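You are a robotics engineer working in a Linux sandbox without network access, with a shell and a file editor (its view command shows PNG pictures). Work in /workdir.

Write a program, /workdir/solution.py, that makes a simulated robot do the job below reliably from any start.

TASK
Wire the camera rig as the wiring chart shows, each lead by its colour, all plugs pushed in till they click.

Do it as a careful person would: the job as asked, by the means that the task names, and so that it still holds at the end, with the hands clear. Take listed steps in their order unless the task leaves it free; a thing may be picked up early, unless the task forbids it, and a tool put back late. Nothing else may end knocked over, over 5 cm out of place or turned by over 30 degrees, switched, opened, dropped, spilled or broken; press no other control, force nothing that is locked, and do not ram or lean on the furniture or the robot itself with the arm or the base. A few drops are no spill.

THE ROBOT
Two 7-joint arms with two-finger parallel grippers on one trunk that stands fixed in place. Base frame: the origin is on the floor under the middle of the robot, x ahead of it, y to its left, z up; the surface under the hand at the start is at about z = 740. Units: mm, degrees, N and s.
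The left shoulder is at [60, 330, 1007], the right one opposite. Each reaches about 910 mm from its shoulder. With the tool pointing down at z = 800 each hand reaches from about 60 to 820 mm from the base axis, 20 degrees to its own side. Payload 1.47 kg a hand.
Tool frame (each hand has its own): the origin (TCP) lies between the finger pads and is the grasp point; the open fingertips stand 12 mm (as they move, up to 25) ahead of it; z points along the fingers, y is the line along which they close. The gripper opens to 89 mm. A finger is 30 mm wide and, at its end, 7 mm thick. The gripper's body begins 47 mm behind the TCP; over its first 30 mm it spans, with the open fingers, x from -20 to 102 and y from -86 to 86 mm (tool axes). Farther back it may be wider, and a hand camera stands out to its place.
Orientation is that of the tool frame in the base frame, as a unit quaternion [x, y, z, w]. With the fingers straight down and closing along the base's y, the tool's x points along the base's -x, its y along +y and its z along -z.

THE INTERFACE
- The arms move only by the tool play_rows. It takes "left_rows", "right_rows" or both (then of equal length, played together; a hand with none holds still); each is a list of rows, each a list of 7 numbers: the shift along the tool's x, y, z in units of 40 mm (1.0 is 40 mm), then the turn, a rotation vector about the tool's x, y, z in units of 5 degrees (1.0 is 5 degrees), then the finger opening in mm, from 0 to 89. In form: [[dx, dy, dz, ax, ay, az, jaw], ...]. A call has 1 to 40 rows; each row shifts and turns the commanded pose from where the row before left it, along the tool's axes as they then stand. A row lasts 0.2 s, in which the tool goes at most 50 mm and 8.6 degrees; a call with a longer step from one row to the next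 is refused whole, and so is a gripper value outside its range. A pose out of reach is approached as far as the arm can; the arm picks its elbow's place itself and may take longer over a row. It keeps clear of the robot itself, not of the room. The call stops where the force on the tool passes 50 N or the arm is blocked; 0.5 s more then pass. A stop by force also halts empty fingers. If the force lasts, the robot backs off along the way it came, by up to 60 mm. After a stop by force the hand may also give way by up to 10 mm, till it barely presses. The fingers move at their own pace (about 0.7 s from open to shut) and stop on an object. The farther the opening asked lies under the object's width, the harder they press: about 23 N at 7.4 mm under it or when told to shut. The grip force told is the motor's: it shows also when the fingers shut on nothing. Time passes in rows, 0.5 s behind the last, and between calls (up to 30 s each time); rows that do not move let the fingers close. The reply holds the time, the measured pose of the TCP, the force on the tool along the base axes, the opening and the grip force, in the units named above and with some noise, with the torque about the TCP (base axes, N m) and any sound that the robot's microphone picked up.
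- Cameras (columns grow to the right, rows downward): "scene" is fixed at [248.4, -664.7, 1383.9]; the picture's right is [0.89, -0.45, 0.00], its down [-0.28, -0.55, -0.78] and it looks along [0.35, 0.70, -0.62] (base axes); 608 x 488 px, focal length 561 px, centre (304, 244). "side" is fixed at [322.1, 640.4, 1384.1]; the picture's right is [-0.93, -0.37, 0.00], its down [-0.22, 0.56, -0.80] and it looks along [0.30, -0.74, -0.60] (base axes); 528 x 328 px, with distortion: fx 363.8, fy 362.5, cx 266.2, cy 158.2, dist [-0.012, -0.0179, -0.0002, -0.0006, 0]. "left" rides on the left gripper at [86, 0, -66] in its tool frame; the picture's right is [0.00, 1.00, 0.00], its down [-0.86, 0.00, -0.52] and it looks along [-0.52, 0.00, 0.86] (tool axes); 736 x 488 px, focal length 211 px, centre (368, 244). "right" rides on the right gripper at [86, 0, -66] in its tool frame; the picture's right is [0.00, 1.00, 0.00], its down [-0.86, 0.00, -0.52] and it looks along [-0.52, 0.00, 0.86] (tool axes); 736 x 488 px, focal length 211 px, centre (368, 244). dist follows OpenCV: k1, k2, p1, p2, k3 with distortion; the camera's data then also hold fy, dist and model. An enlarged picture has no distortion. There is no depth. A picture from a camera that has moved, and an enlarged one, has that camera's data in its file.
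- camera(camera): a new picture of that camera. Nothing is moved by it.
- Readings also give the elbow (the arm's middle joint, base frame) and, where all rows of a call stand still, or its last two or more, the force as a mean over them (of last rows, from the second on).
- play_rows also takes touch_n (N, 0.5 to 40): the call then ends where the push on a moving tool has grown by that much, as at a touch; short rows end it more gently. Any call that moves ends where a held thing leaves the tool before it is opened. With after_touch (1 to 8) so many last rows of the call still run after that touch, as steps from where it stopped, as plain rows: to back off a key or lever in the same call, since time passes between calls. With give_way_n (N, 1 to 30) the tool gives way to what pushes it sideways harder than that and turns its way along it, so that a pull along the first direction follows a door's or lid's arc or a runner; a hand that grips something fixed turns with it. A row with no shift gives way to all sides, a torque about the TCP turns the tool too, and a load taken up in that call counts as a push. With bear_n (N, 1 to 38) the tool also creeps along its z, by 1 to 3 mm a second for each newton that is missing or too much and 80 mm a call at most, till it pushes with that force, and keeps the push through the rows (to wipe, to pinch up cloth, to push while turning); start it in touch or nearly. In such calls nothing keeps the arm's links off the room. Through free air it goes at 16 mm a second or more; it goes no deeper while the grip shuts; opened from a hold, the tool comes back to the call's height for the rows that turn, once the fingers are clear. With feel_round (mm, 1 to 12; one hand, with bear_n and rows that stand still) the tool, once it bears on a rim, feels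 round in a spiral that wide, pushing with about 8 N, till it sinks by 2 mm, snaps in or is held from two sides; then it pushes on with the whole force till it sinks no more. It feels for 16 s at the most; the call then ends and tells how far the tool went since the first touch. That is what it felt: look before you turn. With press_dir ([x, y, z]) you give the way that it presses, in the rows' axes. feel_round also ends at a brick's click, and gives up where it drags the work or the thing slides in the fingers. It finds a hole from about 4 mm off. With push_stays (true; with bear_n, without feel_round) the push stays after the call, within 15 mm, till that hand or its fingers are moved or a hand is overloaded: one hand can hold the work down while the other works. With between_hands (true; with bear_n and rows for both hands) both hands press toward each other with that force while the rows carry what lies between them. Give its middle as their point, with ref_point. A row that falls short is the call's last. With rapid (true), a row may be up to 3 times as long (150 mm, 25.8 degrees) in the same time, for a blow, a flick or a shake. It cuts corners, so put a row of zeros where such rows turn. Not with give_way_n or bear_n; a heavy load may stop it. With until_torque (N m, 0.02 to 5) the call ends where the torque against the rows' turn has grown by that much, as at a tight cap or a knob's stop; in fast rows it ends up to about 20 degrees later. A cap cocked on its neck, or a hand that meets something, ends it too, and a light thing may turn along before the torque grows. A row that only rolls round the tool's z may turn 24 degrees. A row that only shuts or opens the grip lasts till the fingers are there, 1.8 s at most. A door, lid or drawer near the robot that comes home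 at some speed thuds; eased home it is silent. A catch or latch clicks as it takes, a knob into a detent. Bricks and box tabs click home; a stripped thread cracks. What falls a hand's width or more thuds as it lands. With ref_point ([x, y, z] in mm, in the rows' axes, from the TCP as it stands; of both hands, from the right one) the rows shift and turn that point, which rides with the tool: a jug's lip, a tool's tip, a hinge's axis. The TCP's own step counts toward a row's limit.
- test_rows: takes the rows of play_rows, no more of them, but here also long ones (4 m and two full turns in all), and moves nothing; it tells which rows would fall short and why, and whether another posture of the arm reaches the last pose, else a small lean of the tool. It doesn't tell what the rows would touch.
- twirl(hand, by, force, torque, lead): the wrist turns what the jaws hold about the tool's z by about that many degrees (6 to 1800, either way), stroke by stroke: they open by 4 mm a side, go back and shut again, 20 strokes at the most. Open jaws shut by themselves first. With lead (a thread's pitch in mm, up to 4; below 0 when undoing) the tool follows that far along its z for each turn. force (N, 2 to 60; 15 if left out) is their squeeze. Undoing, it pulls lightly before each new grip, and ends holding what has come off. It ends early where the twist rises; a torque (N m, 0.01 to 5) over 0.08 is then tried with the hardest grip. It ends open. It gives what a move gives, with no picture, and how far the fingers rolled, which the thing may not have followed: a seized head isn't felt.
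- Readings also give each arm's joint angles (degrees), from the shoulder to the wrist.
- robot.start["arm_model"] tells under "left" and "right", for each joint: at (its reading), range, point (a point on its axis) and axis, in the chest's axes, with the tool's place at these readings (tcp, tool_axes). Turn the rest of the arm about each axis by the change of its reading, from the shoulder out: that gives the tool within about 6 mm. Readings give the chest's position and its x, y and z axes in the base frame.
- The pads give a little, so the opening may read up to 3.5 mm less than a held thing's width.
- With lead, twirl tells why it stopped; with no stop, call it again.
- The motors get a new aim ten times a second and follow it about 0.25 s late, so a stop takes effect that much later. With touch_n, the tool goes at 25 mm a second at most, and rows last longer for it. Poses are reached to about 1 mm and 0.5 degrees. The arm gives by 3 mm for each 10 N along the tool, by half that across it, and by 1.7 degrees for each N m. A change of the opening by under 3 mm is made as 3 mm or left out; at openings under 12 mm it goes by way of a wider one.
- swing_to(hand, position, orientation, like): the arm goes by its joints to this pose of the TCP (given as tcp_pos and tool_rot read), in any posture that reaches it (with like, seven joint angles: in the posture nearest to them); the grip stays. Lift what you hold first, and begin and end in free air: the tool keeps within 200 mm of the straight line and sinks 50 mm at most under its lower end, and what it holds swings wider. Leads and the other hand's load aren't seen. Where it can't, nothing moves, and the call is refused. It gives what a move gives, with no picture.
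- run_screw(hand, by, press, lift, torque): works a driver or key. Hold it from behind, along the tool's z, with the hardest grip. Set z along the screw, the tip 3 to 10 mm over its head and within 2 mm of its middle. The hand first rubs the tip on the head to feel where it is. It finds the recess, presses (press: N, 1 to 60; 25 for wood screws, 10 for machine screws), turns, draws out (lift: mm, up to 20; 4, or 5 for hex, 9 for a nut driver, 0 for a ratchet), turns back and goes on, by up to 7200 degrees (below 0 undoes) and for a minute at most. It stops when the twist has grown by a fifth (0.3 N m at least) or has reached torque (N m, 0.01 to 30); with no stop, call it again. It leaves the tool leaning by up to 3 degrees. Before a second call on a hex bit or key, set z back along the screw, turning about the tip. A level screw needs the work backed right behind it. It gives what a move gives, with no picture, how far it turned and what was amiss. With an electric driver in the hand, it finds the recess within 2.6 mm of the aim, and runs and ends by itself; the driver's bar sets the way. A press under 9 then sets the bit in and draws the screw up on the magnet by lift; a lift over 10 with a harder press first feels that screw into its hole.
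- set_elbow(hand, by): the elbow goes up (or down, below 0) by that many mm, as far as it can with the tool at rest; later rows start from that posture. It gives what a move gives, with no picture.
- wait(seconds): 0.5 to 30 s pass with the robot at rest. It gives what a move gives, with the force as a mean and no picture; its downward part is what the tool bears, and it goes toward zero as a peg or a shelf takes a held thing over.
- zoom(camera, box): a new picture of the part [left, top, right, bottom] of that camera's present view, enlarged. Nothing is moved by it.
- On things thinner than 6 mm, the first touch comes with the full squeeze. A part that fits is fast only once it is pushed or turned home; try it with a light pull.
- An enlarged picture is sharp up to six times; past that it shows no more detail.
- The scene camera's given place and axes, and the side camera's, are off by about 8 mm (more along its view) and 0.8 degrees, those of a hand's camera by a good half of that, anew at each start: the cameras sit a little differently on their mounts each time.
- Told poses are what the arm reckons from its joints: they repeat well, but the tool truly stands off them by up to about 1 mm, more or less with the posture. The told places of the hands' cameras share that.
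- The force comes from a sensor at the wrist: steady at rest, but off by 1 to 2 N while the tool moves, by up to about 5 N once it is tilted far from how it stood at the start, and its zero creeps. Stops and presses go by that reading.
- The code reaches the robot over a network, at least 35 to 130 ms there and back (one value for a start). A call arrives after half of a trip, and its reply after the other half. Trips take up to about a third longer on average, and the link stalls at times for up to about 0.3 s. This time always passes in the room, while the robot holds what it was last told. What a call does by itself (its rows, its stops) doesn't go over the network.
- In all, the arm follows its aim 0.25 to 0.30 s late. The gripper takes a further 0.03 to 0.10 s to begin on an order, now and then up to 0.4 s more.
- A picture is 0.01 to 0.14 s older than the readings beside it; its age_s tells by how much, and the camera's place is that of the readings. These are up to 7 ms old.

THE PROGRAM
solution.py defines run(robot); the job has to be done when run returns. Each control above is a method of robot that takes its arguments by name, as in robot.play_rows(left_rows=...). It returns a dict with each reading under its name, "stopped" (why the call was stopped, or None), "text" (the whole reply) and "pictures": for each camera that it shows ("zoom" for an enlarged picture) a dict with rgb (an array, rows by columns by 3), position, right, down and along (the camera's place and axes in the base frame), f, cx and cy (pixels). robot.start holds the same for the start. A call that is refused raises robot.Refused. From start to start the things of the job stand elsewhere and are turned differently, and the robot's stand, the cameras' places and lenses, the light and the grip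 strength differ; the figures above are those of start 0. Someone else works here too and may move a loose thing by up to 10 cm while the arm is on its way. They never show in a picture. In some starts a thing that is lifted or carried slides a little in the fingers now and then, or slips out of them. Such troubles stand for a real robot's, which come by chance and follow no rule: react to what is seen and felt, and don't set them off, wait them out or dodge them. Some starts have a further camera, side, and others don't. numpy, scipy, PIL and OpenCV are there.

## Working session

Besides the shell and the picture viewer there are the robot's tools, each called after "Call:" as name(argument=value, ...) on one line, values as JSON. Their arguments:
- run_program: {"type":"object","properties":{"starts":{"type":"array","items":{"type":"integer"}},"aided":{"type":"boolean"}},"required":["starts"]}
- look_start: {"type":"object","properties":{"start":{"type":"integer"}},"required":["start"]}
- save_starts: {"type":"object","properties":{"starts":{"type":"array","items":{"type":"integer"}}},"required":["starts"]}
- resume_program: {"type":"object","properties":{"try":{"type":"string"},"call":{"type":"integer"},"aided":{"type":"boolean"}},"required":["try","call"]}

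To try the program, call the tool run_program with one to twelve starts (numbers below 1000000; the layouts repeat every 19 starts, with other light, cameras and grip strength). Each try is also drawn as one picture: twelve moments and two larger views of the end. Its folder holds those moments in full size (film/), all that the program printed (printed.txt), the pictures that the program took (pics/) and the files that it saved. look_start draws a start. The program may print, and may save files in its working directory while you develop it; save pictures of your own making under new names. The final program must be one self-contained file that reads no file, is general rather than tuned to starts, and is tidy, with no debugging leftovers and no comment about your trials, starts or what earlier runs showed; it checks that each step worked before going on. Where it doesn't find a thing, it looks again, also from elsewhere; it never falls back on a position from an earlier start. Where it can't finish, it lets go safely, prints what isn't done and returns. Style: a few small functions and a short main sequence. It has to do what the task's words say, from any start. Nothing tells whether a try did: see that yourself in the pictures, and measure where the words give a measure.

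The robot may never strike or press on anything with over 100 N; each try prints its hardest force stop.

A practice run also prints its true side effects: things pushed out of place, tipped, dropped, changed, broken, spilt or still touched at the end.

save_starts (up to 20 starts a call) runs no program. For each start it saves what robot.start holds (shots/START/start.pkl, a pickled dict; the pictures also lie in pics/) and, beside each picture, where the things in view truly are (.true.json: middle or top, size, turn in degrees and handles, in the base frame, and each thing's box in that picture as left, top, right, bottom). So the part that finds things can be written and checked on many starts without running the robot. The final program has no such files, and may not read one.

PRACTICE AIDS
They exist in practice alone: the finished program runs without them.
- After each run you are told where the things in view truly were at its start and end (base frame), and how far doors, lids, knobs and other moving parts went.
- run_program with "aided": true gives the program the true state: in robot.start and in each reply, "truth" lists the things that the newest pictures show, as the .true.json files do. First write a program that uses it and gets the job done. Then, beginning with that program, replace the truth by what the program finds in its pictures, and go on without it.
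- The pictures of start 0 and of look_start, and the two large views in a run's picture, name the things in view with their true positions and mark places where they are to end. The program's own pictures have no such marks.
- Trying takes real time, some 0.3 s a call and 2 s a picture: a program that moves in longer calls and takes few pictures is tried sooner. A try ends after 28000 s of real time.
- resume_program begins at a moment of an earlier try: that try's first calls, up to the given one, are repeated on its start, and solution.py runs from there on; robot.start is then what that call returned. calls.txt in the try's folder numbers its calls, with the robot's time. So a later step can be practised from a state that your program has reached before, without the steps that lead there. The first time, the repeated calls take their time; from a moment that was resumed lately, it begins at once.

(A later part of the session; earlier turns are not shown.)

Call:
run_program(starts=[0,2,3,4,5,6,7,8,9,10,11,12], aided=true)

```text
start 0: the program ran to its end; ended at 699 s after 400 calls; force stops 0; side effects: none; picture: runs/009_start0/film.png
truly, at the start (base frame, mm): yellow lead middle [428.0, 110.0, 743.0]; yellow plug middle [510.0, -38.0, 746.0], turned -145.0 degrees; yellow plug middle [537.0, 1.0, 746.0], turned -151.0 degrees; green lead middle [606.0, -342.0, 744.0]; green plug middle [622.0, -181.0, 746.0], turned -13.0 degrees; green plug middle [665.0, -192.0, 746.0], turned -13.0 degrees; orange lead middle [429.0, 230.0, 744.0]; orange plug middle [462.0, 65.0, 746.0], turned -157.0 degrees; orange plug middle [514.0, 97.0, 746.0], turned -158.0 degrees; blue lead middle [532.0, -351.0, 744.0]; blue plug middle [486.0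, -194.0, 746.0], turned 9.0 degrees; blue plug middle [528.0, -193.0, 746.0], turned 3.0 degrees
truly, at the end (base frame, mm): yellow lead middle [572.0, 123.0, 768.0]; yellow plug middle [688.0, 90.0, 790.0], turned -90.0 degrees; yellow plug middle [688.0, 293.0, 790.0], turned -89.0 degrees; green lead middle [595.0, 90.0, 769.0]; green plug middle [687.0, -37.0, 790.0], turned -90.0 degrees; green plug middle [687.0, 257.0, 790.0], turned -89.0 degrees; orange lead middle [587.0, -45.0, 771.0]; orange plug middle [688.0, -266.0, 790.0], turned -91.0 degrees; orange plug middle [686.0, 50.0, 790.0], turned -90.0 degrees; blue lead middle [535.0, -212.0, 760.0]; blue plug middle [687.0, -114.0, 790.0], turned -90.0 degrees; blue plug middle [688.0, -303.0, 790.0], turned -90.0 degrees

start 2: the program ran to its end; ended at 927 s after 538 calls; force stops 1, the hardest at 50 N; side effects: none; picture: runs/009_start2/film.png
truly, at the start (base frame, mm): yellow lead middle [653.0, 259.0, 743.0]; yellow plug middle [629.0, 98.0, 746.0], turned 179.0 degrees; yellow plug middle [673.0, 98.0, 746.0], turned 179.0 degrees; green lead middle [576.0, -181.0, 743.0]; green plug middle [624.0, -28.0, 746.0], turned -24.0 degrees; green plug middle [664.0, -46.0, 746.0], turned -26.0 degrees; orange lead middle [459.0, 112.0, 743.0]; orange plug middle [535.0, -31.0, 746.0], turned -144.0 degrees; orange plug middle [570.0, -6.0, 746.0], turned -144.0 degrees; blue lead middle [485.0, -271.0, 744.0]; blue plug middle [468.0, -100.0, 746.0], turned 1.0 degrees; blue plug middle [505.0, -124.0, 747.0], turned 5.0 degrees
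truly, at the end (base frame, mm): yellow lead middle [553.0, 189.0, 760.0]; yellow plug middle [688.0, 293.0, 790.0], turned -90.0 degrees; yellow plug middle [688.0, 90.0, 790.0], turned -90.0 degrees; green lead middle [589.0, 113.0, 770.0]; green plug middle [687.0, -38.0, 790.0], turned -90.0 degrees; green plug middle [687.0, 257.0, 790.0], turned -90.0 degrees; orange lead middle [549.0, -107.0, 763.0]; orange plug middle [688.0, -267.0, 790.0], turned -90.0 degrees; orange plug middle [688.0, 50.0, 790.0], turned -90.0 degrees; blue lead middle [535.0, -213.0, 761.0]; blue plug middle [687.0, -114.0, 790.0], turned -90.0 degrees; blue plug middle [688.0, -303.0, 790.0], turned -90.0 degrees

start 3: the program ran to its end; ended at 974 s after 630 calls; force stops 0; side effects: none; picture: runs/009_start3/film.png
truly, at the start (base frame, mm): yellow lead middle [643.0, 282.0, 743.0]; yellow plug middle [622.0, 129.0, 746.0], turned 167.0 degrees; yellow plug middle [665.0, 119.0, 746.0], turned 167.0 degrees; green lead middle [634.0, -195.0, 743.0]; green plug middle [595.0, -48.0, 746.0], turned 23.0 degrees; green plug middle [637.0, -31.0, 746.0], turned 22.0 degrees; orange lead middle [550.0, 289.0, 743.0]; orange plug middle [512.0, 132.0, 746.0], turned 174.0 degrees; orange plug middle [556.0, 127.0, 746.0], turned 174.0 degrees; blue lead middle [602.0, -116.0, 743.0]; blue plug middle [530.0, 29.0, 746.0], turned 18.0 degrees; blue plug middle [572.0, 43.0, 746.0], turned 21.0 degrees
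truly, at the end (base frame, mm): yellow lead middle [541.0, 210.0, 765.0]; yellow plug middle [688.0, 140.0, 790.0], turned -90.0 degrees; yellow plug middle [687.0, 343.0, 790.0], turned -89.0 degrees; green lead middle [581.0, 152.0, 768.0]; green plug middle [687.0, 12.0, 790.0], turned -90.0 degrees; green plug middle [687.0, 307.0, 790.0], turned -90.0 degrees; orange lead middle [542.0, 174.0, 752.0]; orange plug middle [688.0, 100.0, 790.0], turned -90.0 degrees; orange plug middle [599.0, 77.0, 747.0], turned -180.0 degrees; blue lead middle [531.0, -163.0, 763.0]; blue plug middle [681.0, -64.0, 791.0], turned -89.0 degrees; blue plug middle [688.0, -253.0, 790.0], turned -90.0 degrees
Not done: the blue lead is not in SWITCH LAN 3.
Not done: the orange lead is not in CAMERA B SYNC.

start 4: the program ran to its end; ended at 854 s after 594 calls; force stops 0; side effects: none; picture: runs/009_start4/film.png
truly, at the start (base frame, mm): yellow lead middle [548.0, 317.0, 743.0]; yellow plug middle [584.0, 159.0, 746.0], turned -159.0 degrees; yellow plug middle [625.0, 175.0, 746.0], turned -159.0 degrees; green lead middle [618.0, -157.0, 743.0]; green plug middle [616.0, 4.0, 746.0], turned -3.0 degrees; green plug middle [659.0, -1.0, 746.0], turned -7.0 degrees; orange lead middle [622.0, 226.0, 746.0]; orange plug middle [524.0, 100.0, 746.0], turned 153.0 degrees; orange plug middle [563.0, 80.0, 746.0], turned 153.0 degrees; blue lead middle [580.0, -257.0, 744.0]; blue plug middle [503.0, -108.0, 746.0], turned 21.0 degrees; blue plug middle [538.0, -111.0, 747.0], turned 25.0 degrees
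truly, at the end (base frame, mm): yellow lead middle [534.0, 246.0, 756.0]; yellow plug middle [688.0, 140.0, 790.0], turned -90.0 degrees; yellow plug middle [680.0, 343.0, 789.0], turned -91.0 degrees; green lead middle [572.0, 157.0, 767.0]; green plug middle [687.0, 12.0, 790.0], turned -90.0 degrees; green plug middle [687.0, 307.0, 790.0], turned -89.0 degrees; orange lead middle [531.0, 215.0, 752.0]; orange plug middle [542.0, 133.0, 747.0], turned -133.0 degrees; orange plug middle [671.0, 84.0, 750.0], turned -93.0 degrees; blue lead middle [534.0, -162.0, 763.0]; blue plug middle [687.0, -64.0, 791.0], turned -90.0 degrees; blue plug middle [688.0, -253.0, 790.0], turned -90.0 degrees
Not done: the yellow lead is not in CAMERA A SYNC.
Not done: the orange lead is not in TRIGGER OUT 3.
Not done: the orange lead is not in CAMERA B SYNC.

start 5: the program ran to its end; ended at 870 s after 512 calls; force stops 0; side effects: none; picture: runs/009_start5/film.png
truly, at the start (base frame, mm): yellow lead middle [591.0, 172.0, 743.0]; yellow plug middle [614.0, 13.0, 746.0], turned -162.0 degrees; yellow plug middle [650.0, 21.0, 746.0], turned -166.0 degrees; green lead middle [582.0, -377.0, 744.0]; green plug middle [583.0, -216.0, 747.0], turned -7.0 degrees; green plug middle [625.0, -221.0, 746.0], turned -8.0 degrees; orange lead middle [545.0, 43.0, 743.0]; orange plug middle [613.0, -104.0, 746.0], turned -147.0 degrees; orange plug middle [650.0, -80.0, 746.0], turned -146.0 degrees; blue lead middle [527.0, -258.0, 743.0]; blue plug middle [473.0, -106.0, 746.0], turned 12.0 degrees; blue plug middle [516.0, -97.0, 746.0], turned 12.0 degrees
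truly, at the end (base frame, mm): yellow lead middle [535.0, 138.0, 763.0]; yellow plug middle [688.0, 40.0, 790.0], turned -90.0 degrees; yellow plug middle [688.0, 243.0, 790.0], turned -90.0 degrees; green lead middle [501.0, 58.0, 756.0]; green plug middle [686.0, 206.0, 790.0], turned -86.0 degrees; green plug middle [545.0, -178.0, 746.0], turned -153.0 degrees; orange lead middle [500.0, 28.0, 750.0]; orange plug middle [537.0, -137.0, 747.0], turned -143.0 degrees; orange plug middle [681.0, 0.0, 789.0], turned -88.0 degrees; blue lead middle [535.0, -262.0, 761.0]; blue plug middle [688.0, -164.0, 790.0], turned -90.0 degrees; blue plug middle [688.0, -353.0, 790.0], turned -90.0 degrees
Not done: the orange lead is not in TRIGGER OUT 3.
Not done: the orange lead is not in CAMERA B SYNC.

start 6: the program ran to its end; ended at 967 s after 606 calls; force stops 0; side effects: none; picture: runs/009_start6/film.png
truly, at the start (base frame, mm): yellow lead middle [642.0, 134.0, 743.0]; yellow plug middle [582.0, -14.0, 746.0], turned 163.0 degrees; yellow plug middle [624.0, -27.0, 746.0], turned 163.0 degrees; green lead middle [564.0, -318.0, 743.0]; green plug middle [588.0, -163.0, 746.0], turned -14.0 degrees; green plug middle [628.0, -165.0, 746.0], turned -19.0 degrees; orange lead middle [536.0, 259.0, 743.0]; orange plug middle [491.0, 103.0, 746.0], turned 172.0 degrees; orange plug middle [535.0, 97.0, 746.0], turned 172.0 degrees; blue lead middle [462.0, -212.0, 743.0]; blue plug middle [515.0, -54.0, 746.0], turned -26.0 degrees; blue plug middle [548.0, -86.0, 746.0], turned -15.0 degrees
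truly, at the end (base frame, mm): yellow lead middle [545.0, 224.0, 759.0]; yellow plug middle [688.0, 90.0, 790.0], turned -91.0 degrees; yellow plug middle [688.0, 293.0, 790.0], turned -90.0 degrees; green lead middle [564.0, 69.0, 765.0]; green plug middle [688.0, 257.0, 790.0], turned -90.0 degrees; green plug middle [687.0, -38.0, 790.0], turned -90.0 degrees; orange lead middle [578.0, -53.0, 771.0]; orange plug middle [688.0, -267.0, 790.0], turned -91.0 degrees; orange plug middle [688.0, 50.0, 790.0], turned -90.0 degrees; blue lead middle [535.0, -212.0, 761.0]; blue plug middle [687.0, -114.0, 790.0], turned -89.0 degrees; blue plug middle [687.0, -303.0, 790.0], turned -90.0 degrees

start 7: the program ran to its end; ended at 923 s after 566 calls; force stops 0; side effects: none; picture: runs/009_start7/film.png
truly, at the start (base frame, mm): yellow lead middle [580.0, 221.0, 743.0]; yellow plug middle [596.0, 59.0, 746.0], turned -166.0 degrees; yellow plug middle [639.0, 70.0, 746.0], turned -166.0 degrees; green lead middle [649.0, -318.0, 743.0]; green plug middle [626.0, -159.0, 746.0], turned 0.0 degrees; green plug middle [670.0, -158.0, 746.0], turned 1.0 degrees; orange lead middle [461.0, 174.0, 743.0]; orange plug middle [453.0, 12.0, 746.0], turned -175.0 degrees; orange plug middle [497.0, 16.0, 746.0], turned -175.0 degrees; blue lead middle [576.0, -226.0, 743.0]; blue plug middle [523.0, -85.0, 746.0], turned 31.0 degrees; blue plug middle [561.0, -62.0, 746.0], turned 31.0 degrees
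truly, at the end (base frame, mm): yellow lead middle [535.0, 139.0, 760.0]; yellow plug middle [688.0, 40.0, 790.0], turned -91.0 degrees; yellow plug middle [688.0, 243.0, 790.0], turned -90.0 degrees; green lead middle [634.0, 8.0, 773.0]; green plug middle [688.0, -87.0, 790.0], turned -90.0 degrees; green plug middle [687.0, 207.0, 790.0], turned -90.0 degrees; orange lead middle [545.0, -155.0, 762.0]; orange plug middle [681.0, -317.0, 789.0], turned -90.0 degrees; orange plug middle [688.0, 0.0, 790.0], turned -90.0 degrees; blue lead middle [536.0, -242.0, 761.0]; blue plug middle [687.0, -164.0, 791.0], turned -90.0 degrees; blue plug middle [688.0, -353.0, 790.0], turned -90.0 degrees
Not done: the orange lead is not in CAMERA B SYNC.

start 8: the program ran to its end; ended at 993 s after 596 calls; force stops 0; side effects: none; picture: runs/009_start8/film.png
truly, at the start (base frame, mm): yellow lead middle [635.0, 238.0, 743.0]; yellow plug middle [578.0, 86.0, 746.0], turned 167.0 degrees; yellow plug middle [621.0, 76.0, 746.0], turned 167.0 degrees; green lead middle [602.0, -251.0, 743.0]; green plug middle [626.0, -91.0, 746.0], turned -16.0 degrees; green plug middle [668.0, -103.0, 746.0], turned -16.0 degrees; orange lead middle [528.0, 259.0, 743.0]; orange plug middle [455.0, 115.0, 746.0], turned 161.0 degrees; orange plug middle [496.0, 100.0, 746.0], turned 161.0 degrees; blue lead middle [428.0, -217.0, 743.0]; blue plug middle [503.0, -74.0, 746.0], turned -36.0 degrees; blue plug middle [539.0, -100.0, 746.0], turned -36.0 degrees
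truly, at the end (base frame, mm): yellow lead middle [537.0, 235.0, 760.0]; yellow plug middle [688.0, 140.0, 790.0], turned -90.0 degrees; yellow plug middle [688.0, 343.0, 790.0], turned -90.0 degrees; green lead middle [578.0, 157.0, 765.0]; green plug middle [687.0, 12.0, 790.0], turned -90.0 degrees; green plug middle [687.0, 307.0, 790.0], turned -90.0 degrees; orange lead middle [523.0, 165.0, 751.0]; orange plug middle [563.0, 16.0, 746.0], turned -158.0 degrees; orange plug middle [680.0, 101.0, 789.0], turned -92.0 degrees; blue lead middle [534.0, -163.0, 762.0]; blue plug middle [687.0, -64.0, 790.0], turned -89.0 degrees; blue plug middle [687.0, -253.0, 790.0], turned -90.0 degrees
Not done: the orange lead is not in TRIGGER OUT 3.
Not done: the orange lead is not in CAMERA B SYNC.

start 9: the program ran to its end; ended at 1217 s after 715 calls; force stops 0; side effects: none; picture: runs/009_start9/film.png
truly, at the start (base frame, mm): yellow lead middle [662.0, 284.0, 743.0]; yellow plug middle [617.0, 136.0, 746.0], turned 157.0 degrees; yellow plug middle [658.0, 119.0, 746.0], turned 157.0 degrees; green lead middle [625.0, -205.0, 743.0]; green plug middle [603.0, -44.0, 746.0], turned 0.0 degrees; green plug middle [647.0, -45.0, 746.0], turned 0.0 degrees; orange lead middle [578.0, 210.0, 743.0]; orange plug middle [534.0, 54.0, 746.0], turned 172.0 degrees; orange plug middle [577.0, 48.0, 746.0], turned 172.0 degrees; blue lead middle [544.0, -201.0, 743.0]; blue plug middle [522.0, -41.0, 746.0], turned 0.0 degrees; blue plug middle [566.0, -41.0, 746.0], turned 0.0 degrees
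truly, at the end (base frame, mm): yellow lead middle [450.0, 66.0, 744.0]; yellow plug middle [430.0, -76.0, 747.0], turned 5.0 degrees; yellow plug middle [454.0, -90.0, 747.0], turned -17.0 degrees; green lead middle [646.0, 57.0, 763.0]; green plug middle [687.0, -38.0, 790.0], turned -90.0 degrees; green plug middle [687.0, 257.0, 790.0], turned -90.0 degrees; orange lead middle [585.0, -111.0, 765.0]; orange plug middle [688.0, 50.0, 790.0], turned -89.0 degrees; orange plug middle [688.0, -267.0, 790.0], turned -89.0 degrees; blue lead middle [535.0, -213.0, 761.0]; blue plug middle [687.0, -114.0, 790.0], turned -90.0 degrees; blue plug middle [687.0, -303.0, 790.0], turned -90.0 degrees
Not done: the yellow lead is not in CAMERA A SYNC.
Not done: the yellow lead is not in TRIGGER OUT 2.

start 10: the program ran to its end; ended at 610 s after 368 calls; force stops 0; side effects: none; picture: runs/009_start10/film.png
truly, at the start (base frame, mm): yellow lead middle [600.0, 245.0, 744.0]; yellow plug middle [631.0, 100.0, 747.0], turned -151.0 degrees; yellow plug middle [669.0, 88.0, 746.0], turned -167.0 degrees; green lead middle [585.0, -180.0, 743.0]; green plug middle [576.0, -19.0, 746.0], turned -4.0 degrees; green plug middle [620.0, -22.0, 746.0], turned -4.0 degrees; orange lead middle [547.0, 185.0, 744.0]; orange plug middle [478.0, 38.0, 746.0], turned 162.0 degrees; orange plug middle [520.0, 24.0, 746.0], turned 162.0 degrees; blue lead middle [431.0, -273.0, 743.0]; blue plug middle [467.0, -115.0, 746.0], turned -21.0 degrees; blue plug middle [509.0, -131.0, 746.0], turned -21.0 degrees
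truly, at the end (base frame, mm): yellow lead middle [541.0, 167.0, 761.0]; yellow plug middle [688.0, 90.0, 790.0], turned -90.0 degrees; yellow plug middle [688.0, 293.0, 790.0], turned -90.0 degrees; green lead middle [545.0, 94.0, 765.0]; green plug middle [687.0, 256.0, 790.0], turned -87.0 degrees; green plug middle [687.0, -37.0, 790.0], turned -91.0 degrees; orange lead middle [559.0, -77.0, 762.0]; orange plug middle [688.0, -267.0, 790.0], turned -90.0 degrees; orange plug middle [688.0, 50.0, 790.0], turned -90.0 degrees; blue lead middle [448.0, -226.0, 751.0]; blue plug middle [368.0, 5.0, 746.0], turned 5.0 degrees; blue plug middle [680.0, -301.0, 789.0], turned -94.0 degrees
Not done: the blue lead is not in SWITCH LAN 3.
Not done: the blue lead is not in CAMERA B DATA.

start 11: the program ran to its end; ended at 1033 s after 585 calls; force stops 0; side effects: none; picture: runs/009_start11/film.png
truly, at the start (base frame, mm): yellow lead middle [613.0, 264.0, 743.0]; yellow plug middle [579.0, 105.0, 746.0], turned 176.0 degrees; yellow plug middle [623.0, 102.0, 746.0], turned 176.0 degrees; green lead middle [600.0, -245.0, 743.0]; green plug middle [580.0, -85.0, 746.0], turned -1.0 degrees; green plug middle [624.0, -86.0, 746.0], turned -1.0 degrees; orange lead middle [568.0, 78.0, 743.0]; orange plug middle [624.0, 19.0, 746.0], turned 145.0 degrees; orange plug middle [660.0, -6.0, 746.0], turned 145.0 degrees; blue lead middle [459.0, -167.0, 743.0]; blue plug middle [481.0, -7.0, 746.0], turned -16.0 degrees; blue plug middle [524.0, -19.0, 746.0], turned -16.0 degrees
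truly, at the end (base frame, mm): yellow lead middle [535.0, 195.0, 762.0]; yellow plug middle [688.0, 90.0, 790.0], turned -90.0 degrees; yellow plug middle [688.0, 293.0, 790.0], turned -90.0 degrees; green lead middle [546.0, 108.0, 761.0]; green plug middle [687.0, 257.0, 790.0], turned -90.0 degrees; green plug middle [687.0, -38.0, 790.0], turned -90.0 degrees; orange lead middle [563.0, -182.0, 759.0]; orange plug middle [679.0, -267.0, 788.0], turned -88.0 degrees; orange plug middle [468.0, -114.0, 747.0], turned 118.0 degrees; blue lead middle [552.0, -204.0, 759.0]; blue plug middle [688.0, -303.0, 790.0], turned -90.0 degrees; blue plug middle [688.0, -114.0, 790.0], turned -90.0 degrees
Not done: the orange lead is not in TRIGGER OUT 3.
Not done: the orange lead is not in CAMERA B SYNC.

start 12: the program ran to its end; ended at 858 s after 554 calls; force stops 0; side effects: none; picture: runs/009_start12/film.png
truly, at the start (base frame, mm): yellow lead middle [677.0, 218.0, 776.0]; yellow plug middle [587.0, 93.0, 746.0], turned 155.0 degrees; yellow plug middle [628.0, 74.0, 746.0], turned 155.0 degrees; green lead middle [621.0, -232.0, 743.0]; green plug middle [592.0, -73.0, 746.0], turned 3.0 degrees; green plug middle [636.0, -71.0, 746.0], turned 3.0 degrees; orange lead middle [519.0, 221.0, 743.0]; orange plug middle [445.0, 77.0, 746.0], turned 160.0 degrees; orange plug middle [486.0, 62.0, 746.0], turned 160.0 degrees; blue lead middle [492.0, -257.0, 743.0]; blue plug middle [479.0, -96.0, 746.0], turned -3.0 degrees; blue plug middle [523.0, -98.0, 746.0], turned -3.0 degrees
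truly, at the end (base frame, mm): yellow lead middle [585.0, 250.0, 772.0]; yellow plug middle [683.0, 91.0, 789.0], turned 88.0 degrees; yellow plug middle [681.0, 292.0, 790.0], turned -89.0 degrees; green lead middle [589.0, 50.0, 765.0]; green plug middle [687.0, 257.0, 790.0], turned -89.0 degrees; green plug middle [687.0, -38.0, 790.0], turned -90.0 degrees; orange lead middle [537.0, 151.0, 746.0]; orange plug middle [460.0, 10.0, 747.0], turned 169.0 degrees; orange plug middle [602.0, 12.0, 752.0], turned -122.0 degrees; blue lead middle [537.0, -197.0, 759.0]; blue plug middle [687.0, -114.0, 790.0], turned -90.0 degrees; blue plug middle [687.0, -303.0, 790.0], turned -90.0 degrees
Not done: the yellow lead is not in CAMERA A SYNC.
Not done: the yellow lead is not in TRIGGER OUT 2.
Not done: the orange lead is not in TRIGGER OUT 3.
Not done: the orange lead is not in CAMERA B SYNC.
```

```bash
cd /workdir && ls && wc -l src/*.py dev/hooks.py && cat src/a_base.py
```

```text
build.sh
dev
pics
runs
shots
solution.py
src
start0
v
  228 src/a_base.py
   98 src/b_rig.py
  121 src/c_plugs.py
  117 src/d_handle.py
  217 src/e_job.py
   46 dev/hooks.py
  827 total
"""Wire the camera rig: find the ports and plugs with the hand cameras, push each plug home.

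A pose is [x, y, z, heading, pitch, roll] in mm and degrees. Its own axes are x ahead, y left
and z up: ahead is a plug's nose, a port's way in, and the side of a hand that bears the camera.
"""
import itertools

import cv2
import numpy as np
from scipy.optimize import least_squares
from scipy.spatial.transform import Rotation

# The wiring chart. Each lead's left port comes first.
WIRING = {
    "yellow": [("CAMERA A", "SYNC"), ("TRIGGER", "OUT 2")],
    "green": [("CAMERA A", "DATA"), ("SWITCH", "LAN 1")],
    "blue": [("SWITCH", "LAN 3"), ("CAMERA B", "DATA")],
    "orange": [("TRIGGER", "OUT 3"), ("CAMERA B", "SYNC")],
}
SQUARE = {"green", "blue", "DATA", "LAN 1", "LAN 2", "LAN 3", "LAN 4"}

# Each device: its place along the rail and its ports' places on it.
DEVICES = {
    "CAMERA A": (280, {"SYNC": 18, "DATA": -18}),
    "TRIGGER": (95, {"OUT 1": 40, "OUT 2": 0, "OUT 3": -40}),
    "SWITCH": (-90, {"LAN 1": 57, "LAN 2": 19, "LAN 3": -19, "LAN 4": -57}),
    "CAMERA B": (-280, {"SYNC": 18, "DATA": -18}),
}
TABLE = 740.0
PORT_HEIGHT = TABLE + 50
DEVICE_TOP = TABLE + 79
TRAVEL_HEIGHT = TABLE + 125
REACH = 712

# Hue (degrees) and least saturation, in log colour ratios against the table top.
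HUES = {"yellow": (-75, 0.6), "orange": (-40, 0.55), "green": (-137, 0.4), "blue": (122, 0.22),
        "red": (-5, 0.7), "teal": (-175, 0.5)}

CAMERA_AT = np.array([86.5, 0.0, 66.3])
CAMERA_AXES = np.array([[0, -1, 0], [-0.856, 0, 0.517], [-0.517, 0, -0.856]]).T
FLIP = np.diag([1.0, -1.0, -1.0])


# ---------------------------------------------------------------- geometry and pictures

def axes(pose):
    return Rotation.from_euler("ZYX", pose[3:], degrees=True).as_matrix()


def to_base(pose, points):
    return np.asarray(points, float) @ axes(pose).T + pose[:3]


def to_local(pose, points):
    return (np.asarray(points, float) - pose[:3]) @ axes(pose)


def shifted(pose, x=0.0, y=0.0, z=0.0):
    """The pose, moved along its own axes."""
    return np.r_[to_base(pose, [x, y, z]), pose[3:]]


def pose_of(place, turn):
    return np.r_[place, Rotation.from_matrix(turn).as_euler("ZYX", degrees=True)]


def chain(pose, local):
    """A pose given in another pose's axes, in the base frame."""
    return pose_of(to_base(pose, local[:3]), axes(pose) @ axes(local))


def inverse(pose):
    return pose_of(to_local(pose, np.zeros(3)), axes(pose).T)


def wrap(angle):
    return (angle + 180) % 360 - 180


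def grid(xs, ys, zs):
    return np.stack(np.meshgrid(xs, ys, zs, indexing="ij"), -1).squeeze()


class View:
    """A hand camera's picture. `mount` is how far the camera sits off its told place."""

    def __init__(self, picture, mount, white):
        self.picture, self.white, self.maps = picture, white, {}
        self.rgb = picture["rgb"].astype(np.float32)
        self.f = picture["f"]
        self.centre = np.array([picture["cx"], picture["cy"]]) - 0.5
        self.set_mount(mount)

    def set_mount(self, mount):
        told = np.array([self.picture[k] for k in ("right", "down", "along")]).T
        self.at = self.picture["position"] + told @ mount[:3]
        self.axes = told @ Rotation.from_rotvec(mount[3:], degrees=True).as_matrix()

    def project(self, points):
        seen = (points - self.at) @ self.axes
        return seen[..., :2] / np.maximum(seen[..., 2:], 1e-3) * self.f + self.centre

    def on_level(self, pixel, z):
        ray = self.axes @ np.r_[(pixel - self.centre) / self.f, 1]
        return self.at + ray * (z - self.at[2]) / ray[2]

    def sample(self, image, points):
        """The image's values at a 2-D array of points in the room."""
        return cv2.remap(image, self.project(points).astype(np.float32), None, cv2.INTER_LINEAR)

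    def colour(self, name):
        """How surely each pixel has that colour, from 0 to 1. "any" is any but the table's."""
        if name not in self.maps:
            rgb = cv2.GaussianBlur(self.rgb, (0, 0), 0.6 if name in HUES else 1.5)
            red, green, blue = cv2.split(np.log((rgb + 4) / (self.white + 4)).astype(np.float32))
            hue, least = HUES.get(name, (None, 0.12))
            sure = np.clip(2.5 * np.hypot(red - green, blue - green) / least - 2, 0, 1)
            if hue is not None:
                off = np.abs(wrap(np.degrees(np.arctan2(blue - green, red - green)) - hue))
                sure *= np.clip((22 - off) / 8, 0, 1)
            self.maps[name] = sure
        return self.maps[name]

    def area(self, name, pose, xs, ys):
        """The area (mm²) of that colour in a level patch about a pose."""
        patch = grid(np.arange(*xs) + 0.5, np.arange(*ys) + 0.5, [0])
        return self.sample(self.colour(name), to_base(np.r_[pose[:4], 0, 0], patch)).sum()

    def blank(self, points):
        """Paint over a convex solid, so that it isn't found."""
        cv2.fillConvexPoly(self.rgb, cv2.convexHull(self.project(points).astype(np.int32)), self.white.tolist())
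        self.maps = {}


# ---------------------------------------------------------------- hands

class Hand:
    def __init__(self, robot, name):
        self.robot, self.name = robot, name
        self.side = 1 if name == "left" else -1
        self.shoulder = np.array([60.0, 330.0 * self.side])
        self.mount = np.zeros(6)
        self.white = np.median(robot.start["pictures"][name]["rgb"][100:280, 220:520], (0, 1))
        self.jaw = 89.0
        self.read(robot.start)

    def read(self, reply):
        """Take in a reply. The heading runs on past 180 degrees, as the wrist's last joint does."""
        get = lambda key: reply[f"{self.name}_{key}"]
        self.pose = pose_of(get("tcp_pos"), Rotation.from_quat(get("tool_rot")).as_matrix() @ FLIP)
        rough = self.bearing(self.pose) + self.side * get("joint angles")[6]
        self.pose[3] = rough + wrap(self.pose[3] - rough)
        self.force, self.width = np.array(get("ft_force")), get("gripper_width")
        self.clicked = "snap" in str(reply.get("heard")) or "click" in str(reply.get("heard"))
        self.stopped = bool(reply["stopped"])

    def bearing(self, pose):
        x, y = pose[:2] - self.shoulder
        return np.degrees(np.arctan2(y, x))

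    def reaches(self, pose, spare=0.0):
        return 250 < np.linalg.norm(pose[:2] - self.shoulder) < REACH - spare

    def unwound(self, pose):
        """The same pose, its heading within the wrist's range."""
        return np.r_[pose[:3], self.bearing(pose) + wrap(pose[3] - self.bearing(pose)), pose[4:]]

    def grip(self, jaw):
        self.jaw = jaw
        self.play([[0] * 6] * 3)

    def play(self, rows, **options):
        rows = [[float(v) for v in row] + [float(self.jaw)] for row in rows]
        self.read(self.robot.play_rows(**{self.name + "_rows": rows}, **options))

    def move(self, goal, step=40.0, **options):
        """Go straight to a pose, by `step` mm a row. False if stopped or short of it."""
        start, goal = self.pose, np.asarray(goal, float)
        way = goal - start
        count = int(max(np.linalg.norm(way[:3]) / step, np.abs(way[3:]).sum() / 8)) + 1
        turns = [axes(start + way * i / count) @ FLIP for i in range(count + 1)]
        rows = [np.r_[a.T @ way[:3] / count / 40, Rotation.from_matrix(a.T @ b).as_rotvec(degrees=True) / 5]
                for a, b in zip(turns, turns[1:])]
        for first in range(0, count, 40):
            self.play(rows[first:first + 40], **options)
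            if self.stopped:
                return False
        return np.abs(self.pose - goal).max() < 6

    def settle(self, goal, within=0.6):
        """Work off what the joints' friction leaves of a move."""
        for _ in range(4):
            if np.abs(goal - self.pose).max() <= within:
                return
            self.move(self.pose + 0.75 * (goal - self.pose))

    def travel(self, goal, **options):
        """Go to a pose by way of the free air over the rig and the cables."""
        goal = np.asarray(goal, float)
        over = goal.copy()
        over[2] = max(goal[2], TRAVEL_HEIGHT)
        if self.pose[2] < TRAVEL_HEIGHT - 15:
            self.move(np.r_[self.pose[:2], TRAVEL_HEIGHT, self.pose[3:]], **options)
        arrived = self.move(over, **options)
        return arrived and (over[2] == goal[2] or self.move(goal, **options))

    def park(self):
        place = np.array([330, 450 * self.side, TABLE + 260, -45 * self.side, 0, 0])
        if np.linalg.norm(self.pose[:3] - place[:3]) > 30:
            self.travel(place)

    def camera_pose(self, at, heading, pitch=0.0):
        """The hand's pose that puts its camera at a point."""
        return shifted(np.r_[at, heading, pitch, 0], *-CAMERA_AT)

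    def look(self, at=None, zoom=1.0):
        self.play([[0] * 6])
        if at is None:
            picture = self.robot.camera(camera=self.name)["pictures"][self.name]
            return View(picture, self.mount, self.white)
        lens = self.robot.start["pictures"][self.name]
        size = np.array(lens["rgb"].shape[1::-1], float)
        seen = (to_local(self.pose, at) - CAMERA_AT) @ CAMERA_AXES - self.mount[:3]
        half = size / 2 / zoom
        middle = np.clip(seen[:2] / seen[2] * lens["f"] + size / 2, half, size - half)
        box = [float(v) for v in np.r_[middle - half, middle + half]]
        return View(self.robot.zoom(camera=self.name, box=box)["pictures"]["zoom"], self.mount, self.white)
```

```bash
cd /workdir && cat src/d_handle.py src/e_job.py dev/hooks.py
```

```text
# ---------------------------------------------------------------- handling a plug

OPEN = 22
GRIP_BACK = 18
FINGERTIPS = block([-15, 15], [-18, 18], [-25])
CARRY_HEIGHT = TABLE + 96


def gripper_outline():
    """Points on the slightly opened gripper, in the hand's own axes."""
    heights = np.arange(-25, 62, 2.5)
    widths = np.interp(heights, [-25, -17, 20, 45, 62], [18, 26, 31, 63, 63])
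    fingers = [block([-15, 0, 15], np.linspace(-w, w, 9), [z]) for z, w in zip(heights, widths)]
    return np.vstack(fingers + [block(np.linspace(-20, 102, 16), np.linspace(-52, 52, 9), [47, 55, 62])])


GRIPPER = gripper_outline()


def collides(pose, rig, seated):
    """Whether the gripper at this pose would touch the rig or a plug in its port."""
    points = to_base(pose, GRIPPER)
    x, y, _ = to_local(rig, points).T
    hit = (x > -3) & (np.abs(y) < 325) & (points[:, 2] < DEVICE_TOP + 3) | (x > -5) & (points[:, 2] < TABLE + 14)
    for port in seated:
        x, y, z = to_local(port, points).T
        hit |= (x > -55) & (np.abs(y) < 10) & (np.abs(z) < 10)
    return hit.any()


def grasp_pose(spot, rig, seated):
    """The least tilted pose of the hand that takes a spot of a lead clear of the rig, or None."""
    tilts = itertools.product(range(0, -25, -4), range(-33, 34, 3))
    for pitch, roll in sorted(tilts, key=lambda tilt: abs(tilt[1]) + 0.6 * abs(tilt[0])):
        pose = shifted(np.r_[spot[:4], spot[4] + pitch, roll], z=19)
        sunk = TABLE - to_base(pose, FINGERTIPS)[:, 2].min()
        pose = shifted(pose, z=max(sunk, 0) / axes(pose)[2, 2])
        if not collides(pose, rig, seated):
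            return pose
    return None


def take(hand, pose, spare):
    """Close the fingers at a pose. With `spare`, feel for the table and keep that much above it."""
    hand.move(shifted(pose, z=25))
    hand.settle(shifted(pose, z=25), within=0.8)
    above = lambda: -to_local(hand.pose, pose[:3])[2]
    hand.move(shifted(pose, z=7), step=4, touch_n=6)
    if above() > 22:
        return False
    if spare is None:
        hand.move(pose, step=1.5, touch_n=5)
    else:
        for _ in range(2):
            hand.move(shifted(pose, z=-4), step=1, touch_n=4.5)
            note('touch', above(), hand.force)
            if above() < 1.5:
                break
        # A tilted hand's lower finger lifts as it closes, so the hand may sink by as much.
        rise = max(spare - above(), 0.6 - 4.5 * abs(np.sin(np.radians(pose[5]))))
        hand.move(shifted(hand.pose, z=rise))
    if above() > 7:
        return False
    hand.grip(0)
    note('grip', above(), hand.force, hand.width)
    return hand.width > 2


def let_go(hand, jaw=OPEN):
    hand.grip(jaw)
    hand.move(shifted(hand.pose, z=20), step=8)
    hand.jaw = OPEN
    hand.move(shifted(hand.pose, z=max(TRAVEL_HEIGHT - hand.pose[2], 0)))


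def carry(hand, goal, height=CARRY_HEIGHT):
    """Lift what the hand holds and bring it over a pose. False if the lead snags or slips out."""
    width = hand.width
    for pose in (shifted(hand.pose, z=height - hand.pose[2]), np.r_[goal[:2], height, goal[3:]]):
        if not any(hand.move(pose, touch_n=9) for _ in range(2)) or hand.width < width - 2.5:
            return False
    return True


def lay_down(hand, jaw=OPEN):
    """Lower what the hand holds till it touches the table, and let go."""
    drop = to_base(hand.pose, FINGERTIPS)[:, 2].min() - TABLE
    if hand.width > 2:
        hand.move(hand.pose - [0, 0, drop - 1.5, 0, 0, 0], step=3, touch_n=5)
    let_go(hand, jaw)


def push_home(hand, port, held):
    """Put the held plug's nose into the port and push till it clicks."""
    seat = hand.unwound(chain(port, inverse(held)))
    at = lambda x, y=0.0, z=0.0: np.r_[seat[:3] + axes(port) @ [x, y, z], seat[3:]]
    onward = lambda x: np.r_[hand.pose[:3] + axes(port)[:, 0] * x, hand.pose[3:]]
    depth = lambda: to_local(port, to_base(hand.pose, held[:3]))[0]
    if not any(hand.move(at(-22), step=5, touch_n=7) for _ in range(2)):
        return False
    for y, z in [(0, 0), (0, 2), (0, -2), (2, 0), (-2, 0), (0, 4), (0, -4)]:
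        hand.move(at(-18, y, z))
        hand.settle(at(-18, y, z))
        hand.move(at(-3, y, z), step=1.5, touch_n=10)
        note('in?', y, z, hand.pose - at(0), hand.force)
        if depth() > -9.5 or hand.width < 8:
            break
    clicked = hand.clicked
    for force in (20, 30):
        if not clicked and depth() > -9.5 and hand.width > 8:
            hand.move(onward(12 - depth()), step=1.2, touch_n=force)
            clicked = hand.clicked
            note('push', force, clicked, hand.pose - at(0), hand.force)
    hand.move(onward(0 if clicked else -24 - depth()), step=5, touch_n=12)
    return clicked


# ---------------------------------------------------------------- the job

class Job:
    def __init__(self, robot):
        self.hands = [Hand(robot, "left"), Hand(robot, "right")]
        self.rig = None
        self.ports = {}
        self.done = set()

    def nearest_hand(self, pose):
        return min(self.hands, key=lambda hand: np.linalg.norm(pose[:2] - hand.shoulder))

    def use(self, hand):
        """That hand, with the other one out of its way."""
        self.hands[hand is self.hands[0]].park()
        return hand

    def open_ports(self, colour):
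        return [key for key in WIRING[colour] if key in self.ports and key not in self.done]

    def seated(self):
        return [self.ports[key] for key in self.done]

    def grasp(self, hand, spot):
        pose = grasp_pose(spot, self.rig, self.seated())
        return hand.unwound(pose) if pose is not None and hand.reaches(pose) else None

    def find_ports(self):
        for x, hand in itertools.product((380, 300), self.hands):
            self.use(hand).travel(hand.camera_pose([x, 60 * hand.side, TABLE + 340], -180 * hand.side, 22))
            self.rig = sight_rig(hand.look())
            if self.rig is not None:
                break
        else:
            return
        along = lambda name, label: DEVICES[name][0] + DEVICES[name][1][label]
        for hand in self.hands:
            keys = [key for key in sum(WIRING.values(), []) if self.nearest_hand(shifted(self.rig, 0, along(*key))) is hand]
            devices = survey(self.use(hand), self.rig, [name for name in DEVICES if name in dict(keys)])
            note(hand.name, hand.mount, devices)
            self.ports.update({(name, label): shifted(devices[name], 0, DEVICES[name][1][label])
                               for name, label in keys if name in devices})
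        if self.ports:
            self.rig = np.mean([shifted(pose, 0, -along(*key)) for key, pose in self.ports.items()], 0)

    def overview(self, hand, attempt):
        """A picture of the table from above, with the seated plugs painted over."""
        x, y, zoom = [(520, 20, 1.5), (480, 170, 1.2), (540, -70, 1.0), (400, 80, 1.0)][attempt % 4]
        hand.jaw = OPEN
        self.use(hand).travel(hand.camera_pose([x, y * hand.side, TABLE + 330], 0, -28))
        view = hand.look([x, y * hand.side, TABLE], zoom)
        for port in self.seated():
            view.blank(to_base(port, block([-50, 3], [-10, 10], [-9, 9])))
        return view

    def choose(self, table, colour):
        """Which plug of a lead goes next, roughly, and into which port."""
        found = sight_plugs(table, colour, (250, -560), (self.rig[0] - 3, 560), 1.5)
        note('overview', colour, found)
        keys, plugs = self.open_ports(colour), [pose for score, pose in found if score > 0.75 * found[0][0]]
        if not plugs:
            return None, None
        if len(keys) == 1:
            return plugs[0], keys[0]
        if len(plugs) == 1:
            return plugs[0], min(keys, key=lambda key: abs(self.ports[key][1] - plugs[0][1]))
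        far, near = sorted(plugs[:2], key=lambda plug: -plug[0])
        return far, keys[0 if to_local(near, far[:3])[1] > 0 else 1]

    def inspect(self, hand, colour, rough):
        """A picture from straight above a plug, and its pose; None if it isn't there."""
        middle = shifted(rough, -13)[:3]
        above = hand.camera_pose(middle + [0, 0, 178], rough[3])
        if not hand.reaches(above, 10):
            above = hand.camera_pose(middle + [0, 0, 178], hand.bearing(rough))
        hand.jaw = OPEN
        self.use(hand).travel(hand.unwound(above))
        view = hand.look(shifted(rough, -45)[:3], zoom=1.8)
        for _, guess in sight_plugs(view, colour, middle[:2] - 20, middle[:2] + 20, 0.8)[:1]:
            plug, unexplained = fit_plug([view], colour, guess, [10, 10, 1, 20, 1, 0.01])
            note('inspect', plug, unexplained)
            if unexplained < 0.6:
                return view, plug
        return view, None

    def holds(self, hand, view, colour, plug):
        """Where the lead could be taken, best first: (spot, height to keep above the table, is it the plug's body)."""
        body = shifted(plug, -GRIP_BACK)
        across, beside = crowding(view, colour, body, 9.5)
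        holds = [(body, 0 if beside < 15 else 5.3, True)] if across < 10 and beside < 260 else []
        spots = [(shifted(plug, x), 9.5) for x in (-10, -26, -2, -34, 5)]
        spots += [(spot, 6.5) for spot in cable_spots(view, colour, plug)]
        holds += [(spot, 0, False) for spot, width in spots if sum(crowding(view, colour, spot, width)) < 20][::2]
        note('crowding', across, beside, len(spots), len(holds))
        return (hold for hold in holds if self.grasp(hand, hold[0]) is not None)

    def pick(self, hand, colour, view, plug, spare):
        """Take the plug by its body, after a second look. Gives its pose in the hand, or None."""
        square = colour in SQUARE
        hand.travel(shifted(self.grasp(hand, shifted(plug, -GRIP_BACK)), z=88))
        second = hand.look(shifted(plug, -13)[:3], zoom=3)
        plug, unexplained = fit_plug([view, second], colour, plug, [10, 10, 10, 20, 10, 0.01])
        middle = shifted(plug, -13)
        note('pick', plug, unexplained, hand.pose[4:])
        if middle[2] < LYING_HEIGHT + 4.5:
            plug = shifted(np.r_[middle[:2], min(middle[2], LYING_HEIGHT + 0.5), plug[3], 0, 0], 13)
        else:
            spare = None
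        grasp = self.grasp(hand, shifted(plug, -GRIP_BACK))
        if unexplained > 0.5 or grasp is None:
            return None
        if take(hand, grasp, spare) and 11.5 < hand.width < (16 if square else 14.3):
            held = chain(inverse(hand.pose), plug) * [1, 0, 1, 0, 1, 0]
            note('held', held)
            return held
        let_go(hand)
        return None

    def check_held(self, hand, colour, held):
        """The plug's pose in the hand as the camera shows it; None if it sits too badly to go in."""
        view = hand.look(to_base(hand.pose, held[:3]), zoom=4)
        plug = chain(hand.pose, held)
        for _ in range(2):
            plug, unexplained = fit_plug([view], colour, plug, [5, 5, 5, 5, 10, 0.01])
        seen = chain(inverse(hand.pose), plug) * [1, 0, 1, 0, 1, 0]
        note('in hand', seen, unexplained)
        if unexplained > 0.3 or not (15 < seen[0] < 27 and -26 < seen[2] < -5 and abs(seen[4]) < 22):
            return None
        if np.all(np.abs(seen - held) < [2, 1, 2, 1, 4.5, 1]):
            return np.r_[(seen + held)[:3] / 2, held[3:]]
        return seen

    def insert(self, hand, colour, held, port):
        if not carry(hand, hand.unwound(chain(shifted(port, -26), inverse(held)))):
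            return False
        held = self.check_held(hand, colour, held)
        return held is not None and push_home(hand, port, held)

    def bare_place(self, table, colour, plug, hands):
        """The way from the plug to the nearest bare place for it, clear of the rig and in these hands' reach."""
        xs, ys = np.arange(280, self.rig[0], 2.0), np.arange(-450, 450, 2.0)
        bare = table.sample(1 - table.colour("any"), grid(xs, ys, [TABLE + 3])) > 0.5
        room = 2 * cv2.distanceTransform(bare.astype(np.uint8), cv2.DIST_L2, 3)[::4, ::4].ravel()
        places = grid(xs[::4], ys[::4], [LYING_HEIGHT]).reshape(-1, 3)
        body = shifted(plug, -GRIP_BACK)
        ahead, aside, _ = to_local(body, places).T
        cost = np.hypot(ahead, aside) + np.maximum(-ahead, 0) + 6 * np.maximum(38 - room, 0)
        cost += 1e4 * (places[:, 0] > self.rig[0] - 95)
        tethers = [(hand.shoulder, REACH - 40) for hand in hands]
        tethers += [(self.ports[key][:2], 440) for key in WIRING[colour] if key in self.done]
        for anchor, length in tethers:
            cost += 1e4 * (np.linalg.norm(places[:, :2] - anchor, axis=1) > length)
        return places[cost.argmin(), :2] - body[:2]

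    def step(self, colour, failures):
        """Plug in one end of a lead, or bring it to where it can be taken better. False if that failed."""
        table = self.overview(self.nearest_hand(self.ports[self.open_ports(colour)[0]]), failures)
        rough, key = self.choose(table, colour)
        if rough is None:
            return False
        port = self.ports[key]
        owner = self.nearest_hand(port)
        hand = owner if owner.reaches(shifted(rough, -GRIP_BACK), 8) else self.nearest_hand(rough)
        note('==', colour, key, rough, hand.name)
        view, plug = self.inspect(hand, colour, rough)
        holds = [] if plug is None else list(itertools.islice(self.holds(hand, view, colour, plug), 3))
        if not holds:
            return False
        spot, spare, by_body = holds[failures // 2 % len(holds)]
        way = self.bare_place(table, colour, plug, [hand, owner])
        aside = np.r_[spot[:2] + way, 0, hand.unwound(spot)[3], 0, 0]
        if not by_body:
            grasp = self.grasp(hand, spot)
            note('by cable', spot, way)
            hand.travel(shifted(grasp, z=88))
            moved = take(hand, grasp, spare) and carry(hand, aside, TABLE + 60)
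            lay_down(hand)
            return moved
        held = self.pick(hand, colour, view, plug, spare)
        if held is None:
            return False
        if held[2] < (-25.5 if colour in SQUARE else -23.7):
            if abs(hand.pose[5]) > 8:
                aside[:2] = spot[:2] - [30, 0]
            note('slide', aside)
            hand.move(aside + [0, 0, LYING_HEIGHT + 1.5 - held[2], 0, 0, 0], step=4, touch_n=9)
            lay_down(hand, 34)
            return True
        in_reach = hand.reaches(shifted(port, -10))
        if in_reach and self.insert(hand, colour, held, port):
            self.done.add(key)
            note('DONE', key)
            let_go(hand)
            return True
        note('aside', aside)
        carry(hand, aside)
        lay_down(hand)
        return not in_reach


def run(robot):
    job = Job(robot)
    job.find_ports()
    failures = dict.fromkeys(WIRING, 0)
    for limit in (3, 6):
        for colour in WIRING:
            for _ in range(7):
                if job.open_ports(colour) and failures[colour] < limit:
                    failures[colour] = 0 if job.step(colour, failures[colour]) else failures[colour] + 1
    for hand in job.hands:
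        hand.park()
    for colour, keys in WIRING.items():
        for key in keys:
            if key not in job.done:
                print(f"Not done: the {colour} lead is not in {' '.join(key)}.")

# ---- development hooks
import pickle as _pk, time as _tm
np.set_printoptions(precision=1, suppress=True, linewidth=220)
_n = [0]
def _log(*a):
    with open('log.txt', 'a') as f: print(*a, file=f)
_look = Hand.look
def _dlook(self, *a, **k):
    v = _look(self, *a, **k); _n[0] += 1; v.tag = _n[0]
    with open(f'v{_n[0]:03d}.pkl', 'wb') as f:
        _pk.dump({'picture': {k: x for k, x in v.picture.items() if k != 'rgb'}, 'png': cv2.imencode('.png', v.picture['rgb'])[1], 'mount': self.mount, 'white': self.white, 'pose': self.pose, 'hand': self.name, 'width': self.width, 'args': (a, k), 'truth': _truth[0]}, f)
    near = ''
    if a and _truth[0]:
        t = min([t for t in _truth[0] if 'plug' in t['name']] or [None], key=lambda t: t and np.linalg.norm(np.array(t['centre']) - a[0]))
        if t and np.linalg.norm(np.array(t['centre']) - a[0]) < 40: near = f"{t['name']} {t['centre']} hd {wrap(t.get('yaw', 0) + 90)} tilt {t.get('tilt')} local {to_local(self.pose, t['centre'])}"
    _log(f'  [v{_n[0]:03d}] {self.name} call {_calls[0]}', near)
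    return v
Hand.look = _dlook
_truth = [None]; _calls = [0]
class _Spy:
    def __init__(s, r): s._r = r; s.start = r.start; s.Refused = r.Refused
    def __getattr__(s, k):
        def call(**kw):
            rep = getattr(s._r, k)(**kw); _calls[0] += 1
            if 'truth' in rep and rep.get('pictures'): _truth[0] = rep['truth']
            if k == 'play_rows' and (rep['stopped'] and kw.get('touch_n') != 4.5 or rep.get('heard')):
                h = 'left' if 'left_rows' in kw else 'right'
                _log(f"    call {_calls[0]} t={rep['t']} {h} {rep[h+'_tcp_pos']} F={rep[h+'_ft_force']} heard={rep.get('heard')} stop={str(rep['stopped'])[:40]}")
            return rep
        return call
_move = Hand.move
def _dmove(self, goal, *a, **k):
    ok = _move(self, goal, *a, **k)
    if not ok and not self.stopped: _log(f'    call {_calls[0]} SHORT', self.name, np.asarray(goal), self.pose - goal)
    return ok
Hand.move = _dmove
def note(*a):
    def f(x):
        if isinstance(x, (float, np.floating)): return f'{x:.2f}'
        if isinstance(x, (list, tuple)): return '(' + ', '.join(f(y) for y in x) + ')'
        return str(x)
    _log(f'c{_calls[0]}', *[f(x) for x in a])
_run = run
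def run(robot):
    return _run(_Spy(robot))
```

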